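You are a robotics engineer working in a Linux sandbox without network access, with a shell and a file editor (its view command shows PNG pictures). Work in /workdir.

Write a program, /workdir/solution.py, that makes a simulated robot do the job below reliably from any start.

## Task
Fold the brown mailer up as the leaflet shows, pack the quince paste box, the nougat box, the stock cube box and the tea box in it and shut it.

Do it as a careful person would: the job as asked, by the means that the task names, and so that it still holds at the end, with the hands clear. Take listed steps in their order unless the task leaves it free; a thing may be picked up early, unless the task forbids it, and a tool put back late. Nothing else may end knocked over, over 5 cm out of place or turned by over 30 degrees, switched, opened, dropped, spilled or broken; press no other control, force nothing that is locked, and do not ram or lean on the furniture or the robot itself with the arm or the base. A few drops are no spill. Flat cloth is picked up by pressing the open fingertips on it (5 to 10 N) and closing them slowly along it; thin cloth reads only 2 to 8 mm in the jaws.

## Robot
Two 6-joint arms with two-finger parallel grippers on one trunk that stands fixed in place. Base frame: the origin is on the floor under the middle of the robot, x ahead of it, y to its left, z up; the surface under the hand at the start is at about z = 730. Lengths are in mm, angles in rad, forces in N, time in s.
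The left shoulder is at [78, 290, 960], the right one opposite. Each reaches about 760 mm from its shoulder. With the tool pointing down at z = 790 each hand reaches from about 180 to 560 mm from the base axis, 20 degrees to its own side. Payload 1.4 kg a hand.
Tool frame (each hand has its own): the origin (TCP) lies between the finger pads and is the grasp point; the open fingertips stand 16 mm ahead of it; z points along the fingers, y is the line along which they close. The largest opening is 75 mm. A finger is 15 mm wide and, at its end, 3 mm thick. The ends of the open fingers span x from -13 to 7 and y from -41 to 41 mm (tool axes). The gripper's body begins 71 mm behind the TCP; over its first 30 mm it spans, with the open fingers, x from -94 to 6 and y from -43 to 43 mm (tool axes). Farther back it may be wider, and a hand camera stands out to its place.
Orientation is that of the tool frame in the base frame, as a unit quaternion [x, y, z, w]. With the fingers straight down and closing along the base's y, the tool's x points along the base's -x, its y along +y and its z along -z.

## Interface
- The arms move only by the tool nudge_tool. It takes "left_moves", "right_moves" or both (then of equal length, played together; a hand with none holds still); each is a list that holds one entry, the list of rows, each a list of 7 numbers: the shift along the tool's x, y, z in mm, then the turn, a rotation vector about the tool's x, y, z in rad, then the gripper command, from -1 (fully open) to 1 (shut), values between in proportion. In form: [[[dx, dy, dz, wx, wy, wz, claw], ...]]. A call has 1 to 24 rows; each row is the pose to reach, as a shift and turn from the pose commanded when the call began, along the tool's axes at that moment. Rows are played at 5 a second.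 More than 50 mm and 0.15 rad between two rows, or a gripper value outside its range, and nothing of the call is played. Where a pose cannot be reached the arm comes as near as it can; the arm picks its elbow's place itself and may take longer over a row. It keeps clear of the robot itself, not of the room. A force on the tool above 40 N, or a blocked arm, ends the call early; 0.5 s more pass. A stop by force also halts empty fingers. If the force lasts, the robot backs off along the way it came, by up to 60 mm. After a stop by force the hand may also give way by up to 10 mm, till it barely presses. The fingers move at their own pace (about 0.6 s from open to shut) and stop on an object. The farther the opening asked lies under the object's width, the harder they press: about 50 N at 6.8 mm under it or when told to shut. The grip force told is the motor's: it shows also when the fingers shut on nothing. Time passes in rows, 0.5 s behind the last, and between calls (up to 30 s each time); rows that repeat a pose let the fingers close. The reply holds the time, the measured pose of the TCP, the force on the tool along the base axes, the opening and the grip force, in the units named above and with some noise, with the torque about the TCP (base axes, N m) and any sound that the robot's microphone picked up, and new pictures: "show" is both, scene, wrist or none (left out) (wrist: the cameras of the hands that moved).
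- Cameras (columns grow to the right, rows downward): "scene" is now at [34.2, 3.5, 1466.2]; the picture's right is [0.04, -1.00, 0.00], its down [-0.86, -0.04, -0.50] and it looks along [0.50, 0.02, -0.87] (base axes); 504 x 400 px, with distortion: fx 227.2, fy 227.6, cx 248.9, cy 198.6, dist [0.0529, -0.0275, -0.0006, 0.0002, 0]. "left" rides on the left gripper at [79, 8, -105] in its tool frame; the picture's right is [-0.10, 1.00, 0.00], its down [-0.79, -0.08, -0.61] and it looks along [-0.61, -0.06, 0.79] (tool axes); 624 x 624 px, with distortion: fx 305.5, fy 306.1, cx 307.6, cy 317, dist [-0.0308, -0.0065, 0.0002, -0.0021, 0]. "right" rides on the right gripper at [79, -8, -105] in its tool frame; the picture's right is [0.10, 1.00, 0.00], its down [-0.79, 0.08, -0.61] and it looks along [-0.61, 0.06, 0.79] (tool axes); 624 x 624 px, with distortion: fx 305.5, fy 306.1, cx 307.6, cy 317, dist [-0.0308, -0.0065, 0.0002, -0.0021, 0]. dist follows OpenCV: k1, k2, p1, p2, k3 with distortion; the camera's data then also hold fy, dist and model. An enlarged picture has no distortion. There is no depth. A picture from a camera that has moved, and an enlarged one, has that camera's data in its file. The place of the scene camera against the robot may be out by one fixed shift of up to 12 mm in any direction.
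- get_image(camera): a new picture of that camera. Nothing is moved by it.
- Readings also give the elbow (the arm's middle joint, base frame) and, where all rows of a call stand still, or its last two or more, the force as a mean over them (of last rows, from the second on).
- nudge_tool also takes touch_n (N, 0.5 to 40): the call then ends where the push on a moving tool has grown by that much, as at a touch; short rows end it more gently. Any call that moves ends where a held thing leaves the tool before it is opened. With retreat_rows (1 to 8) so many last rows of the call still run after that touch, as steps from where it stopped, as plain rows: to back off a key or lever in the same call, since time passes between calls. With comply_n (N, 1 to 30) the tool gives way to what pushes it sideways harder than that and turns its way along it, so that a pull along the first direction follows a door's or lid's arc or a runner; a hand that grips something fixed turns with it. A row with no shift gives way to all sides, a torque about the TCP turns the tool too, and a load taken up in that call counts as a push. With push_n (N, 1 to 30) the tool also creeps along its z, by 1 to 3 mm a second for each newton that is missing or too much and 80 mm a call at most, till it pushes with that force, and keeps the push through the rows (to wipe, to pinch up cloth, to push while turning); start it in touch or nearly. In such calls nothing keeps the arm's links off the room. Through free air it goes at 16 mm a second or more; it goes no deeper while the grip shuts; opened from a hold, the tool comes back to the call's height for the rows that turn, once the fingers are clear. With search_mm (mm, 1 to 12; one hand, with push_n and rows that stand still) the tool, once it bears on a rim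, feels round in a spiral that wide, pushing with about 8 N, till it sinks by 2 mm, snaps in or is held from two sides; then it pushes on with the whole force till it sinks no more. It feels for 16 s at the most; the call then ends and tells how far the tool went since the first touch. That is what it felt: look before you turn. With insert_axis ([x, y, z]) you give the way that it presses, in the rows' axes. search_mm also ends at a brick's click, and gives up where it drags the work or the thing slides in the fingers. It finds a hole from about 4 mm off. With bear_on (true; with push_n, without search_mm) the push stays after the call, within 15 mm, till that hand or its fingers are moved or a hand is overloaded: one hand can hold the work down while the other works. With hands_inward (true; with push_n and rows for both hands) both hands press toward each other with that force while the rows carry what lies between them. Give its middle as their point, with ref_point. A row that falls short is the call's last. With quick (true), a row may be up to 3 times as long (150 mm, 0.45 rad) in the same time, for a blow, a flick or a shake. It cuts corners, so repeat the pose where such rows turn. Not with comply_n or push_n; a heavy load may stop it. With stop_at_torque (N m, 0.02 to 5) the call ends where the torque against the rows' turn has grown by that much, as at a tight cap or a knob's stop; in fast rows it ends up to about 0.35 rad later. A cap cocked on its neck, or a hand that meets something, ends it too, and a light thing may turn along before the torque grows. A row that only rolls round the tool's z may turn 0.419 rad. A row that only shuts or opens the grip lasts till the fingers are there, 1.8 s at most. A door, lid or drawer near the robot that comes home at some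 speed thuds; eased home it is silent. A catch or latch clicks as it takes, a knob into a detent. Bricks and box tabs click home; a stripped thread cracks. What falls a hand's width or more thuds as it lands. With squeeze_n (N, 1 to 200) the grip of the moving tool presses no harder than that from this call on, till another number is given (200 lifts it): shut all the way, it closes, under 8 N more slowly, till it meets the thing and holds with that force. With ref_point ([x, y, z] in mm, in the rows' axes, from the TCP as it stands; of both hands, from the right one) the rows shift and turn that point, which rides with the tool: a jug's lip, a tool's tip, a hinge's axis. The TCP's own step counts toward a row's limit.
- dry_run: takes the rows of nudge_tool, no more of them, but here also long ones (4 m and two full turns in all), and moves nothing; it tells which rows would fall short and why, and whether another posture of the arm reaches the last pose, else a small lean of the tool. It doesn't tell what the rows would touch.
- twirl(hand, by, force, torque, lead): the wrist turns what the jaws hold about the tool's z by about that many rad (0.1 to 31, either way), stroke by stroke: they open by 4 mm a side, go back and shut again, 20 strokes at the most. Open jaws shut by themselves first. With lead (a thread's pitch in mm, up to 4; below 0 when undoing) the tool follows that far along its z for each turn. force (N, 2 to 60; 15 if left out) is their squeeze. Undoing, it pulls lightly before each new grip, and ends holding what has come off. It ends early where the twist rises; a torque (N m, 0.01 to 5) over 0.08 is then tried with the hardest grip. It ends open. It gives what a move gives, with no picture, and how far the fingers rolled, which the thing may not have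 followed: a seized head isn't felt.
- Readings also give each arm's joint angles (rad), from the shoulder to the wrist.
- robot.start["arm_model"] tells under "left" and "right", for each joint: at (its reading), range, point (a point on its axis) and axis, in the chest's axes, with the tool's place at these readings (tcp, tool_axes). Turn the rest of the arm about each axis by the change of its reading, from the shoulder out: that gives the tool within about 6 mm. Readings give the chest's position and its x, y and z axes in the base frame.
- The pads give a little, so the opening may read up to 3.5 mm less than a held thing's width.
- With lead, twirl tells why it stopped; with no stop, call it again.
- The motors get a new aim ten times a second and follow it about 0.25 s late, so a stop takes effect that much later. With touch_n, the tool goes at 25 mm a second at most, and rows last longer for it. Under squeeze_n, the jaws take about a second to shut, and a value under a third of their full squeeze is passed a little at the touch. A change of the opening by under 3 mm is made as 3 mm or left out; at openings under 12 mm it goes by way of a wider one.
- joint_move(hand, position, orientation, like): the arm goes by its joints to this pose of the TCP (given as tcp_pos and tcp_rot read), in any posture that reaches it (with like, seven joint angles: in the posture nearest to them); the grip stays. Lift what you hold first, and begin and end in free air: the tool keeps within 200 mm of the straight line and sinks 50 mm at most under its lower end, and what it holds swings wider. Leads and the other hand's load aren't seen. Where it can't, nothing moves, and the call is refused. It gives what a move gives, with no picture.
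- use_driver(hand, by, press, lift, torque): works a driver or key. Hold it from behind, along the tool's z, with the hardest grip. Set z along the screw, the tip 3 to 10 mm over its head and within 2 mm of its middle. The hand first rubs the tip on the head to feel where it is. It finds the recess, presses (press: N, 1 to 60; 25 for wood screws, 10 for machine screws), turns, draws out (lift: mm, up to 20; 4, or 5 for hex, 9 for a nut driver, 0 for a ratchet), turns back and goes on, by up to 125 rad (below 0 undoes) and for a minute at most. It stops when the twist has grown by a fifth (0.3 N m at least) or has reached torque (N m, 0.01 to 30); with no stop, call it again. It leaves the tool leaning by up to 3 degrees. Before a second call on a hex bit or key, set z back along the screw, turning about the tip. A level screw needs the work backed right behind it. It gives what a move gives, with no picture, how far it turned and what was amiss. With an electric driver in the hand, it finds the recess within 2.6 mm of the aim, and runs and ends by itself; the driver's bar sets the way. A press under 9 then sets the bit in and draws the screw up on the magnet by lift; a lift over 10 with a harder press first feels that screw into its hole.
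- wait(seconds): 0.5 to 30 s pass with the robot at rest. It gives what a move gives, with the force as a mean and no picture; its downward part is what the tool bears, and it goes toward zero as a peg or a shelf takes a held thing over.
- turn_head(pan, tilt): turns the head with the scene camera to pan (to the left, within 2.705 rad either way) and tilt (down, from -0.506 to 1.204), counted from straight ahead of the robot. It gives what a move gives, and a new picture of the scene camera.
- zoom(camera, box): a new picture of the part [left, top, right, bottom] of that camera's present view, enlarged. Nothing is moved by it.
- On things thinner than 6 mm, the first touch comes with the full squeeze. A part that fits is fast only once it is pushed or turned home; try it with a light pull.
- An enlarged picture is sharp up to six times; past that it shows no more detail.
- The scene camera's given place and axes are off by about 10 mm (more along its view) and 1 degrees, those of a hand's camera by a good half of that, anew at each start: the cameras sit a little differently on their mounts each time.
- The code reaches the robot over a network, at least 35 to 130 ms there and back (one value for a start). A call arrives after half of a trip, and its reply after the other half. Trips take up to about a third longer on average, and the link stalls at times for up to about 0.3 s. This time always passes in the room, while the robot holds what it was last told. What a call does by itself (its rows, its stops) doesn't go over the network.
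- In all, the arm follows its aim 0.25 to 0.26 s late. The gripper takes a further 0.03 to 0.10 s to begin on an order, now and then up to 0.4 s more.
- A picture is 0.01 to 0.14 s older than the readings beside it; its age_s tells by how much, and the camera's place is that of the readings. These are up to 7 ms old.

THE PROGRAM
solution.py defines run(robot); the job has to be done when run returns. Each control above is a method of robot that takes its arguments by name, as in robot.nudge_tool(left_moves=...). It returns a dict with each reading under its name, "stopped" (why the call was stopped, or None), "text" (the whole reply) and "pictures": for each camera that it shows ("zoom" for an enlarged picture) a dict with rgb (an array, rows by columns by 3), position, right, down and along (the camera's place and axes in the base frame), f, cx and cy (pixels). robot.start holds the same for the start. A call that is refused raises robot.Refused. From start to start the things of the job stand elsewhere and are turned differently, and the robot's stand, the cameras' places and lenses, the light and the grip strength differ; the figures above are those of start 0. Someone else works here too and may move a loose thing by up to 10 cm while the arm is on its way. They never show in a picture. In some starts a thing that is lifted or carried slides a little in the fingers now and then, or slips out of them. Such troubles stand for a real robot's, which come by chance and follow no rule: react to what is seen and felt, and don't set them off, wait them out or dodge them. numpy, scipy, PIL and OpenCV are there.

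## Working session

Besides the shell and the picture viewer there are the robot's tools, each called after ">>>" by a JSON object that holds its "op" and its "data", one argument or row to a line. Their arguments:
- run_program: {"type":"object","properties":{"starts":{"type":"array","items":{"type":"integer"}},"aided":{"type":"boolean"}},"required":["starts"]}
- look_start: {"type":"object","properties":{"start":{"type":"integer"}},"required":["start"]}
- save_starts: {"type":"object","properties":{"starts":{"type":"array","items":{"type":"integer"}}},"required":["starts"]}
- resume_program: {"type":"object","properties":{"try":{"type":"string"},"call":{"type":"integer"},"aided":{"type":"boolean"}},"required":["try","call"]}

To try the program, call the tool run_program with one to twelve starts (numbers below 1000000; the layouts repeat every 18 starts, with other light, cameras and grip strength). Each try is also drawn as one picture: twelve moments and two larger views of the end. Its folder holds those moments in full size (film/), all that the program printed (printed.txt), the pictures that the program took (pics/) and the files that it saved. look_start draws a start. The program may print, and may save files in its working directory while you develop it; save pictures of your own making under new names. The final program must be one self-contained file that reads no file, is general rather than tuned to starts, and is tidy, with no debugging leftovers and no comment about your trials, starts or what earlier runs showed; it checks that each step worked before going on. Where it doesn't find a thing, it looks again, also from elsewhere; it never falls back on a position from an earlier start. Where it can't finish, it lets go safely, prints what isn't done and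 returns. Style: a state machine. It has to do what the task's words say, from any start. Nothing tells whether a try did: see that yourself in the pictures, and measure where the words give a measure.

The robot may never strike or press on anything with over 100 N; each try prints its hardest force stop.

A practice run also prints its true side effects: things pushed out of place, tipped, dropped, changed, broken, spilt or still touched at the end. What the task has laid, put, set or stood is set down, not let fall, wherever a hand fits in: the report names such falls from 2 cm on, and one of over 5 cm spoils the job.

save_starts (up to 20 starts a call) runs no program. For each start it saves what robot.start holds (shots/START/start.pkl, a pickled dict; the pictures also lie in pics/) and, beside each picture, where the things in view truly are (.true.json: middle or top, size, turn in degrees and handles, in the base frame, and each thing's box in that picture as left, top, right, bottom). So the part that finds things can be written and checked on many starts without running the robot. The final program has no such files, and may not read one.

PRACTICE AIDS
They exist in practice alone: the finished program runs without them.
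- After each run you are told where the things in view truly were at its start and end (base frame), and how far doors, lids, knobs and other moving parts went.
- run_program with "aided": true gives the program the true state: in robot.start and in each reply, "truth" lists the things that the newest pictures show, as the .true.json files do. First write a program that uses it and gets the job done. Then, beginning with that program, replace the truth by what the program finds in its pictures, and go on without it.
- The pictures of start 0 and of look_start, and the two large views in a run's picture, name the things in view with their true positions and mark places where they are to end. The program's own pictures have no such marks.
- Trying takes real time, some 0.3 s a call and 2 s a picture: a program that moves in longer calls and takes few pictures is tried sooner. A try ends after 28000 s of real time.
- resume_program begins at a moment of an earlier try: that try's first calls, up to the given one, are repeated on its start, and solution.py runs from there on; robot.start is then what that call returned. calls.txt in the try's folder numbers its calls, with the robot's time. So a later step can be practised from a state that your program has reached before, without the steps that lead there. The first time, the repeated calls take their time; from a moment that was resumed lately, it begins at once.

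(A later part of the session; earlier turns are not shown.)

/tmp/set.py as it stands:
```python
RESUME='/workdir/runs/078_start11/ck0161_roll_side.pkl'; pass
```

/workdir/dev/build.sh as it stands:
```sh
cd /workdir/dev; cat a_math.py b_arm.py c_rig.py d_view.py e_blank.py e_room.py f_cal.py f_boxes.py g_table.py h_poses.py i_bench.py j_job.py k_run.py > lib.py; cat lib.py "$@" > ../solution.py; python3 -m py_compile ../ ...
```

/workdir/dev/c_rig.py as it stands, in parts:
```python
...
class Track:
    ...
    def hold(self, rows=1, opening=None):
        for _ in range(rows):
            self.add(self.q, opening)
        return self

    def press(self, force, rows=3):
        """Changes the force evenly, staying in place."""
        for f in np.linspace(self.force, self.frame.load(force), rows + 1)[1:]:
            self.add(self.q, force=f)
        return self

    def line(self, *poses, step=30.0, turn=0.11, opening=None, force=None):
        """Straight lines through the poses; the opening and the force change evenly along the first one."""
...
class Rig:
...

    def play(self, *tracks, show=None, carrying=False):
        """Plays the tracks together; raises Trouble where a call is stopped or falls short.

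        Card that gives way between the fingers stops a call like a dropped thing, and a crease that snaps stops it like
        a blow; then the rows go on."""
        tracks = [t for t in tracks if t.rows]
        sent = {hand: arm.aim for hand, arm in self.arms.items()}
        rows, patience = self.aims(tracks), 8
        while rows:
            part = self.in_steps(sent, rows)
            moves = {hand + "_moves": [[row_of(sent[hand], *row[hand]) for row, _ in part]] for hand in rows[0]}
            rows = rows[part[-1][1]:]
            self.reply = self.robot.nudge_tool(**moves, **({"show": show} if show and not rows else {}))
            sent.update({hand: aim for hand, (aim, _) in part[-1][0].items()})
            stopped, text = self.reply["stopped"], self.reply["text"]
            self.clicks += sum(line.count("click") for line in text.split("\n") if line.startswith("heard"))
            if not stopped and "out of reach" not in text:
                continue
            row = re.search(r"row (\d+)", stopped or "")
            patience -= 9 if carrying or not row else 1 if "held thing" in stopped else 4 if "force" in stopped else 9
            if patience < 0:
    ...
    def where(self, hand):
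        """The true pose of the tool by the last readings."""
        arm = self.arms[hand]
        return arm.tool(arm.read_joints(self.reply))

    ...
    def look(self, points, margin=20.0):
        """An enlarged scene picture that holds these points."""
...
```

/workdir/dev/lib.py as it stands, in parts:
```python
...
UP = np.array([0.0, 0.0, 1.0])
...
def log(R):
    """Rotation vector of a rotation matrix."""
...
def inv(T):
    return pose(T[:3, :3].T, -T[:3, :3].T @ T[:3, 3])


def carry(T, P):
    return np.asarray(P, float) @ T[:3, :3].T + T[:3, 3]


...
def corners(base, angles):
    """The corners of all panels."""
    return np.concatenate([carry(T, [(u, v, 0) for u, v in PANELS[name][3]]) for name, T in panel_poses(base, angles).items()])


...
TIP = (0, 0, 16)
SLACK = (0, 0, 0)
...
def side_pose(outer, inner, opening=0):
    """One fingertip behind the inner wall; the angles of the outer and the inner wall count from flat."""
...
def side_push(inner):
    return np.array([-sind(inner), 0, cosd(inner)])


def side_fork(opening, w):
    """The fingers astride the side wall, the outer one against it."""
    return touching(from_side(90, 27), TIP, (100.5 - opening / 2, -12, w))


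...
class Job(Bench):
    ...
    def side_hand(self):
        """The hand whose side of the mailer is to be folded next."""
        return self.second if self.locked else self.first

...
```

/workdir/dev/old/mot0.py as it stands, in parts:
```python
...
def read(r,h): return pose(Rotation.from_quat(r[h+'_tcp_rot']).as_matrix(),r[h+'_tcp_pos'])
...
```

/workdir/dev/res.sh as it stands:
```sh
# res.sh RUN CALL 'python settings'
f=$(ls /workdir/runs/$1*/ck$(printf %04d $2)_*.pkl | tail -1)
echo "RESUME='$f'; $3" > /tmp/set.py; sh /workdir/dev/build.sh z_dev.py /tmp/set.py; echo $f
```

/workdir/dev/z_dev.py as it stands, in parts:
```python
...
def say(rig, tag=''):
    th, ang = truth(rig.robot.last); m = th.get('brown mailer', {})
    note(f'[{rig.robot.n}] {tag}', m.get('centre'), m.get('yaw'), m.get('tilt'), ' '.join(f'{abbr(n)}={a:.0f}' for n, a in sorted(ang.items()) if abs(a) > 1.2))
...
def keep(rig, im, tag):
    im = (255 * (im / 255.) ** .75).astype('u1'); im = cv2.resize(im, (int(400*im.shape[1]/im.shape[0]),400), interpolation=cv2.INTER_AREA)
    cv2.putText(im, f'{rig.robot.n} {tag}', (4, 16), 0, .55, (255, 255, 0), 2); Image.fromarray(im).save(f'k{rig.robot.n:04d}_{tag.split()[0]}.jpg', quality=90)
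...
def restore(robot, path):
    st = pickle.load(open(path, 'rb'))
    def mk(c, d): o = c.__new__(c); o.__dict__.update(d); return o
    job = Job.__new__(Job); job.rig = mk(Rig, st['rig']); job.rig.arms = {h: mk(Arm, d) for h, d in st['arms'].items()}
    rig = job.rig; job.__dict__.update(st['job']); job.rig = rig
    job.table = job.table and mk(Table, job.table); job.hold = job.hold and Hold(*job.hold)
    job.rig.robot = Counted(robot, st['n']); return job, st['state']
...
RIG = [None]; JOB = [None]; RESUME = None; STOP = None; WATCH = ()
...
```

>>> {"op": "resume_program", "data": {
  "try": "078_start11",
  "call": 161,
  "aided": true
}}

```text
start 11: the program ran to its end; ended at 360 s after 26 calls; force stops 0; side effects: ob box front is still touched; picture: runs/081_start11/film.png
truly, at the start (base frame, mm): brown mailer middle [392.0, 9.0, 731.0], turned -80.0 degrees; quince paste box middle [584.0, 423.0, 739.0], turned 153.0 degrees; brown mailer inside top [396.0, 10.0, 733.0], turned -80.0 degrees; nougat box middle [426.0, -305.0, 739.0], turned -129.0 degrees; stock cube box middle [591.0, 259.0, 739.0], turned -99.0 degrees; tea box middle [580.0, -180.0, 739.0], turned -139.0 degrees; brown mailer left inner wall middle [360.0, 197.0, 731.0], turned to 0.0 degrees (shut 90.0, open 0.0); brown mailer left wall top middle [365.0, 166.0, 731.0], turned to 0.0 degrees (shut 90.0, open 0.0); brown mailer left outer wall middle [370.0, 135.0, 731.0], turned to -0.0 degrees (shut 90.0, open 0.0); brown mailer left front ear middle [289.0, 113.0, 731.0], turned to -0.0 degrees (shut 90.0, open 0.0); brown mailer left back ear middle [454.0, 142.0, 731.0], turned to 0.0 degrees (shut 90.0, open 0.0); brown mailer right front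 ear middle [330.0, -123.0, 731.0], turned to -0.0 degrees (shut 90.0, open 0.0); brown mailer front wall middle [309.0, -5.0, 731.0], turned to 0.0 degrees (shut 90.0, open 0.0); brown mailer right outer wall middle [414.0, -116.0, 731.0], turned to -0.0 degrees (shut 90.0, open 0.0); brown mailer left lid wing middle [541.0, 145.0, 731.0], turned to 0.0 degrees (shut 90.0, open 0.0); brown mailer right wall top middle [419.0, -147.0, 731.0], turned to 0.0 degrees (shut 90.0, open 0.0)
truly, at the end (base frame, mm): brown mailer middle [422.0, 2.0, 732.0], turned -89.0 degrees; quince paste box middle [324.0, 433.0, 739.0], turned -180.0 degrees; brown mailer inside top [426.0, 2.0, 733.0], turned -89.0 degrees; nougat box middle [466.0, -437.0, 739.0], turned -179.0 degrees; tea box middle [326.0, -438.0, 739.0], turned -179.0 degrees; brown mailer right inner wall middle [424.0, -105.0, 793.0], turned to 64.0 degrees (shut 90.0, open 0.0); brown mailer front wall middle [364.0, 1.0, 760.0], turned to 85.9 degrees (shut 90.0, open 0.0); brown mailer right wall top middle [425.0, -131.0, 780.0], turned to 43.6 degrees (shut 90.0, open 0.0); brown mailer left front ear middle [361.0, 121.0, 759.0], turned to 0.0 degrees (shut 90.0, open 0.0); brown mailer right front ear middle [390.0, -95.0, 761.0], turned to 85.1 degrees (shut 90.0, open 0.0); brown mailer right outer wall middle [424.0, -114.0, 754.0], turned to 51.2 degrees (shut 90.0, open 0.0); brown mailer right back ear middle [460.0, -96.0, 763.0], turned to 80.8 degrees (shut 90.0, open 0.0); brown mailer right lid wing middle [498.0, -104.0, 844.0], turned to -1.4 degrees (shut 90.0, open 0.0); brown mailer left outer wall middle [420.0, 129.0, 732.0], turned to 0.6 degrees (shut 90.0, open 0.0); brown mailer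 left wall top middle [419.0, 161.0, 733.0], turned to -0.0 degrees (shut 90.0, open 0.0); brown mailer back wall middle [483.0, 3.0, 761.0], turned to 81.3 degrees (shut 90.0, open 0.0)
truly, parts that move: brown mailer left inner wall turns from 90 (shut) to 0 (open) degrees: 0 at the start, 0 to 0 on the way, 0 at the end; brown mailer left wall top turns from 90 (shut) to 0 (open) degrees: 0 at the start, 0 to 0 on the way, -0 at the end; brown mailer left outer wall turns from 90 (shut) to 0 (open) degrees: -0 at the start, -0 to 0.6 on the way, 0.6 at the end; brown mailer left front ear turns from 90 (shut) to 0 (open) degrees: -0 at the start, -0 to -0 on the way, 0 at the end; brown mailer left back ear turns from 90 (shut) to 0 (open) degrees: 0 at the start, 0 to 0 on the way, 0 at the end; brown mailer right front ear turns from 90 (shut) to 0 (open) degrees: -0 at the start, -0 to 89.6 on the way, 85.1 at the end; brown mailer front wall turns from 90 (shut) to 0 (open) degrees: 0 at the start, 0 to 87.8 on the way, 85.9 at the end; brown mailer right outer wall turns from 90 (shut) to 0 (open) degrees: -0 at the start, -0 to 90 on the way, 51.2 at the end
```

```bash
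cd /workdir/dev; cat > lg.sh <<'E'
cat /workdir/runs/$1*/log.txt | grep -v "held thing left the tool; the commanded pose is now the measured one$" | sed -E 's/ l:0 w=2.2 lag=[^F]*F=\[[^]]*\]//; s/ r:0 w=2.2 lag=[^F]*F=\[[^]]*\]//; s/\.0([],  ])/\1/g; s/ [LR]wing=-?[12]\b//g' | cut -c1-${2:-200}
E
sh lg.sh 081
```

```text
[164]   run r:41 w=15 lag=[ 0 -6 -2] F=[ 0 -2  1]
[165] W15 clicks 0 [420, 4, 732] -89 0 back=83 front=86 Rbe=89 Rfe=89 Rinner=101 Router=89 Rtop=72
[166]   run r:5 w=12.1 lag=[-1 -6  1] F=[ 0 -2  5]
[167] W11 clicks 0 [420, 4, 731] -89 0 back=83 front=86 Rbe=90 Rfe=90 Rinner=106 Router=90 Rtop=69
[168]   run r:4 w=8.6 lag=[-1 -6  2] F=[-1 -2  6]
[169] W8 clicks 0 [420, 4, 731] -89 0 back=83 front=86 Rbe=90 Rfe=90 Rinner=109 Router=90 Rtop=72
[170]   run r:5 w=12.8 lag=[ 0 -7 -4] F=[ 0 -1  0]
[171] W12 clicks 0 [420, 4, 732] -89 0 back=83 front=86 Rbe=90 Rfe=90 Rinner=109 Router=90 Rtop=69
[174]   run r:4 w=9.2 lag=[ 1 -8 -4] F=[-1  0  2]
[175] W9 clicks 0 [422, 2, 732] -89 0 back=83 front=85 Rbe=90 Rfe=90 Rinner=110 Router=90 Rtop=70
[176]   run r:4 w=12.3 lag=[ 0 -8 -6] F=[ 1 -1  3]
[177] W12 clicks 0 [422, 2, 732] -89 0 back=83 front=85 Rbe=90 Rfe=90 Rinner=109 Router=90 Rtop=70
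[178]   run r:5 w=16.3 lag=[ 0 -7 -7] F=[ 0 -1 -1]
[179] W16 clicks 0 [422, 2, 732] -89 0 back=83 front=85 Rbe=89 Rfe=90 Rinner=106 Router=90 Rtop=68
[180]   run r:7 w=29.7 lag=[ 1 -6 -7] F=[ 0  1 -1]
[181] W30 clicks 0 [422, 2, 732] -89 0 back=83 front=85 Rbe=89 Rfe=89 Rinner=93 Router=88 Rtop=67
[182]   run r:8 w=0 lag=[0 1 0] F=[-1  0 -1]
[183] out clicks 0 [422, 2, 732] -89 1 front=86 Rbe=81 Rfe=85 Rinner=64 Router=52 Rtop=47
[184]   run r:12 w=0 lag=[-4 -2  4] F=[ 0 -1 16]
[185] pressed clicks 0 [422, 2, 732] -89 0 back=81 front=86 Rbe=84 Rfe=85 Rinner=74 Router=53 Rtop=42
[186]   run r:5 w=0 lag=[-1 -1  0] F=[ 2 -2  0]
[187] off clicks 0 [422, 2, 732] -89 0 back=81 front=86 Rbe=81 Rfe=85 Rinner=64 Router=51 Rtop=44
```

```bash
cd /workdir/dev; python3 - <<'E'
s=open('c_rig.py').read()
s=s.replace("def play(self, *tracks, show=None, carrying=False):","def play(self, *tracks, show=None, carrying=False, **options):")
s=s.replace('''self.robot.nudge_tool(**moves, **({"show": show} if show and not rows else {}))''','''self.robot.nudge_tool(**moves, **options, show=show if show and not rows else "none")''')
open('c_rig.py','w').write(s)
E
cat > /tmp/x.py <<'E'
def run(robot):
    job, state = restore(robot, RESUME); RIG[0], JOB[0] = job.rig, job; rig=job.rig; self=job
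    hand = self.side_hand()
    def tell(tag):
        v = rig.look(corners(job.base, job.angles), 10); say(rig, f'{tag} clicks {rig.clicks} S={rig.reply[hand + "_finger_force"]} tip {carry(inv(job.base) @ rig.where(hand), TIP).round()}'); keep(rig, v.rgb, tag)
    track = self.track(hand)
    for inner, opening in ((120, 0), (135, 10), (150, 30), (165, 45), (180, 45)):
        track.line(side_pose(90, inner, opening), opening=opening, step=6, force=5 * side_push(inner))
    track.hold(2)
    for opening, w, down in ((42, 52, 8), (40, 44, 6), (36, 34, 4), (31, 28, 2), (22, 26, 1)):
        track.line(side_fork(opening, w), opening=opening, force=-down * UP, step=4).hold(2)
    rig.play(track); tell('W22')
    rig.play(self.track(hand).line(side_fork(16, 25)).hold(1, 0).line(side_fork(10, 24), step=2).hold(5), squeeze_n=9); tell('shut')
    for F, w in ((8, 22), (14, 20), (20, 18), (26, 16)):
        rig.play(self.track(hand).line(side_fork(10, w), step=1, force=-F * UP).hold(1)); tell(f'F{F}')
    rig.play(self.track(hand).press(SLACK).hold(3, 40).line(side_fork(40, 90)), squeeze_n=200); tell('out')
E
sh res.sh 078 161 "pass"; sh build.sh z_dev.py /tmp/set.py /tmp/x.py
```

```text
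/workdir/runs/078_start11/ck0161_roll_side.pkl
```

>>> {"op": "resume_program", "data": {
  "try": "078_start11",
  "call": 161,
  "aided": true
}}

```text
start 11: the program ran to its end; ended at 347 s after 15 calls; force stops 0; side effects: ob box front is still touched; picture: runs/082_start11/film.png
truly, at the start (base frame, mm): brown mailer middle [392.0, 9.0, 731.0], turned -80.0 degrees; quince paste box middle [584.0, 423.0, 739.0], turned 153.0 degrees; brown mailer inside top [396.0, 10.0, 733.0], turned -80.0 degrees; nougat box middle [426.0, -305.0, 739.0], turned -129.0 degrees; stock cube box middle [591.0, 259.0, 739.0], turned -99.0 degrees; tea box middle [580.0, -180.0, 739.0], turned -139.0 degrees; brown mailer left inner wall middle [360.0, 197.0, 731.0], turned to 0.0 degrees (shut 90.0, open 0.0); brown mailer left wall top middle [365.0, 166.0, 731.0], turned to 0.0 degrees (shut 90.0, open 0.0); brown mailer left outer wall middle [370.0, 135.0, 731.0], turned to -0.0 degrees (shut 90.0, open 0.0); brown mailer left front ear middle [289.0, 113.0, 731.0], turned to -0.0 degrees (shut 90.0, open 0.0); brown mailer left back ear middle [454.0, 142.0, 731.0], turned to 0.0 degrees (shut 90.0, open 0.0); brown mailer right front ear middle [330.0, -123.0, 731.0], turned to -0.0 degrees (shut 90.0, open 0.0); brown mailer front wall middle [309.0, -5.0, 731.0], turned to 0.0 degrees (shut 90.0, open 0.0); brown mailer right outer wall middle [414.0, -116.0, 731.0], turned to -0.0 degrees (shut 90.0, open 0.0); brown mailer left lid wing middle [541.0, 145.0, 731.0], turned to 0.0 degrees (shut 90.0, open 0.0); brown mailer right wall top middle [419.0, -147.0, 731.0], turned to 0.0 degrees (shut 90.0, open 0.0)
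truly, at the end (base frame, mm): brown mailer middle [419.0, 3.0, 731.0], turned -89.0 degrees; quince paste box middle [324.0, 433.0, 739.0], turned -180.0 degrees; brown mailer inside top [423.0, 3.0, 733.0], turned -89.0 degrees; tea box middle [326.0, -438.0, 739.0], turned -179.0 degrees; brown mailer right wall top middle [421.0, -92.0, 790.0], turned to 74.0 degrees (shut 90.0, open 0.0); brown mailer front wall middle [361.0, 2.0, 760.0], turned to 86.3 degrees (shut 90.0, open 0.0); brown mailer left front ear middle [358.0, 122.0, 759.0], turned to 0.0 degrees (shut 90.0, open 0.0); brown mailer right inner wall middle [421.0, -88.0, 762.0], turned to 105.0 degrees (shut 90.0, open 0.0); brown mailer right front ear middle [388.0, -93.0, 760.0], turned to 89.5 degrees (shut 90.0, open 0.0); brown mailer right outer wall middle [421.0, -95.0, 760.0], turned to 89.7 degrees (shut 90.0, open 0.0); brown mailer right back ear middle [456.0, -91.0, 762.0], turned to 89.5 degrees (shut 90.0, open 0.0); brown mailer right lid wing middle [493.0, -103.0, 843.0], turned to -1.4 degrees (shut 90.0, open 0.0); brown mailer left outer wall middle [416.0, 130.0, 732.0], turned to 0.6 degrees (shut 90.0, open 0.0); brown mailer lid middle [490.0, 5.0, 843.0], turned to -0.7 degrees (shut 90.0, open 0.0); brown mailer left wall top middle [415.0, 162.0, 732.0], turned to -0.0 degrees (shut 90.0, open 0.0); brown mailer back wall middle [479.0, 5.0, 760.0], turned to 82.9 degrees (shut 90.0, open 0.0)
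truly, parts that move: brown mailer left inner wall turns from 90 (shut) to 0 (open) degrees: 0 at the start, 0 to 0 on the way, 0 at the end; brown mailer left wall top turns from 90 (shut) to 0 (open) degrees: 0 at the start, 0 to 0 on the way, -0 at the end; brown mailer left outer wall turns from 90 (shut) to 0 (open) degrees: -0 at the start, -0 to 0.6 on the way, 0.6 at the end; brown mailer left front ear turns from 90 (shut) to 0 (open) degrees: -0 at the start, -0 to -0 on the way, 0 at the end; brown mailer left back ear turns from 90 (shut) to 0 (open) degrees: 0 at the start, 0 to 0 on the way, 0 at the end; brown mailer right front ear turns from 90 (shut) to 0 (open) degrees: -0 at the start, -0 to 89.6 on the way, 89.5 at the end; brown mailer front wall turns from 90 (shut) to 0 (open) degrees: 0 at the start, 0 to 87.8 on the way, 86.3 at the end; brown mailer right outer wall turns from 90 (shut) to 0 (open) degrees: -0 at the start, -0 to 90 on the way, 89.7 at the end
```

```bash
cd /workdir/dev; sh lg.sh 082
```

```text
[163]   run r:37 w=20.9 lag=[ 1 -6 -3] F=[-1  0  1]
[164] W22 clicks 0 S=1.4 tip [ 91. -19.  23.] [419, 4, 732] -89 0 back=83 front=86 Rbe=89 Rfe=89 Rinner=88 Router=89 Rtop=77
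[165]   run r:9 w=9.2 lag=[ 0 -6 -2] F=[ 1 -1  1]
[166] shut clicks 0 S=6.4 tip [ 95. -18.  22.] [419, 4, 732] -89 0 back=83 front=86 Rbe=90 Rfe=90 Rinner=110 Router=90 Rtop=70
[167]   run r:3 w=9.2 lag=[ 0 -7 -2] F=[1 1 8]
[168] F8 clicks 0 S=6.7 tip [ 95. -20.  20.] [419, 4, 731] -89 0 back=83 front=86 Rbe=90 Rfe=90 Rinner=110 Router=90 Rtop=70
[169]   run r:3 w=9.2 lag=[  1 -12 -12] F=[-2  2  8]
[170] F14 clicks 0 S=7.5 tip [ 96. -24.   7.] [419, 4, 731] -89 0 back=83 front=86 Rbe=90 Rfe=90 Rinner=106 Router=90 Rtop=74
[171]   run r:3 w=9.2 lag=[  1 -15 -16] F=[-3  2 12]
[172] F20 clicks 0 S=6.9 tip [ 97. -28.   1.] [419, 3, 731] -89 0 back=83 front=86 Rbe=90 Rfe=90 Rinner=105 Router=90 Rtop=76
[173]   run r:3 w=9.2 lag=[  2 -18 -17] F=[-3  1 20]
[174] F26 clicks 0 S=6.9 tip [ 98. -31.  -1.] [419, 3, 731] -89 0 back=83 front=86 Rbe=90 Rfe=90 Rinner=105 Router=90 Rtop=76
[175]   run r:9 w=39.6 lag=[ 2  0 -1] F=[ 1  1 -2]
[176] out clicks 0 S=0 tip [ 82. -12.  89.] [419, 3, 731] -89 0 front=86 Rbe=90 Rfe=90 Rinner=105 Router=90 Rtop=74
```

```bash
cd /workdir/dev; ls -la; wc -l *.py; cat build.sh res.sh lg.sh
```

```text
total 264
drwxr-xr-x 3 agent agent  4096 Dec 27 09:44 .
drwxr-xr-x 8 agent agent  4096 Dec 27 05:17 ..
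-rw-r--r-- 1 agent agent  2302 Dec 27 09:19 a_math.py
-rw-r--r-- 1 agent agent  7753 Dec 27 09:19 b_arm.py
-rw-r--r-- 1 agent agent   120 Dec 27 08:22 bd.sh
-rw-r--r-- 1 agent agent   232 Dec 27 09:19 build.sh
-rw-r--r-- 1 agent agent  9921 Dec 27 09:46 c_rig.py
-rw-r--r-- 1 agent agent  3774 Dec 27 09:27 d_view.py
-rw-r--r-- 1 agent agent  1435 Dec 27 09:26 dv.py
-rw-r--r-- 1 agent agent 10103 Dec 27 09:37 e_blank.py
-rw-r--r-- 1 agent agent  1562 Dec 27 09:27 e_room.py
-rw-r--r-- 1 agent agent  3333 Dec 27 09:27 f_boxes.py
-rw-r--r-- 1 agent agent  2811 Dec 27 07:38 f_cal.py
-rw-r--r-- 1 agent agent  5067 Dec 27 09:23 fake.py
-rw-r--r-- 1 agent agent  2797 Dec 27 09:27 g_table.py
-rw-r--r-- 1 agent agent  8572 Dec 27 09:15 h_poses.py
-rw-r--r-- 1 agent agent 11891 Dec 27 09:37 i_bench.py
-rw-r--r-- 1 agent agent 25700 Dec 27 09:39 j_job.py
-rw-r--r-- 1 agent agent   477 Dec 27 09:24 k_run.py
-rw-r--r-- 1 agent agent   261 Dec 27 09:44 lg.sh
-rw-r--r-- 1 agent agent 90996 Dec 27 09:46 lib.py
-rw-r--r-- 1 agent agent   109 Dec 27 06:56 mklib.sh
drwxr-xr-x 2 agent agent  4096 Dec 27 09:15 old
-rw-r--r-- 1 agent agent   191 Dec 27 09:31 res.sh
-rw-r--r-- 1 agent agent   724 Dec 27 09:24 sheet.py
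-rw-r--r-- 1 agent agent  1001 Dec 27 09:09 v1.py
-rw-r--r-- 1 agent agent  7595 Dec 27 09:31 z_dev.py
   105 a_math.py
   144 b_arm.py
   207 c_rig.py
    77 d_view.py
    20 dv.py
   193 e_blank.py
    33 e_room.py
    61 f_boxes.py
    54 f_cal.py
    62 fake.py
    46 g_table.py
   200 h_poses.py
   230 i_bench.py
   477 j_job.py
    19 k_run.py
  1846 lib.py
     8 sheet.py
    13 v1.py
   121 z_dev.py
  3916 total
cd /workdir/dev; cat a_math.py b_arm.py c_rig.py d_view.py e_blank.py e_room.py f_cal.py f_boxes.py g_table.py h_poses.py i_bench.py j_job.py k_run.py > lib.py; cat lib.py "$@" > ../solution.py; python3 -m py_compile ../solution.py
# res.sh RUN CALL 'python settings'
f=$(ls /workdir/runs/$1*/ck$(printf %04d $2)_*.pkl | tail -1)
echo "RESUME='$f'; $3" > /tmp/set.py; sh /workdir/dev/build.sh z_dev.py /tmp/set.py; echo $f
cat /workdir/runs/$1*/log.txt | grep -v "held thing left the tool; the commanded pose is now the measured one$" | sed -E 's/ l:0 w=2.2 lag=[^F]*F=\[[^]]*\]//; s/ r:0 w=2.2 lag=[^F]*F=\[[^]]*\]//; s/\.0([],  ])/\1/g; s/ [LR]wing=-?[12]\b//g' | cut -c1-${2:-200}
```

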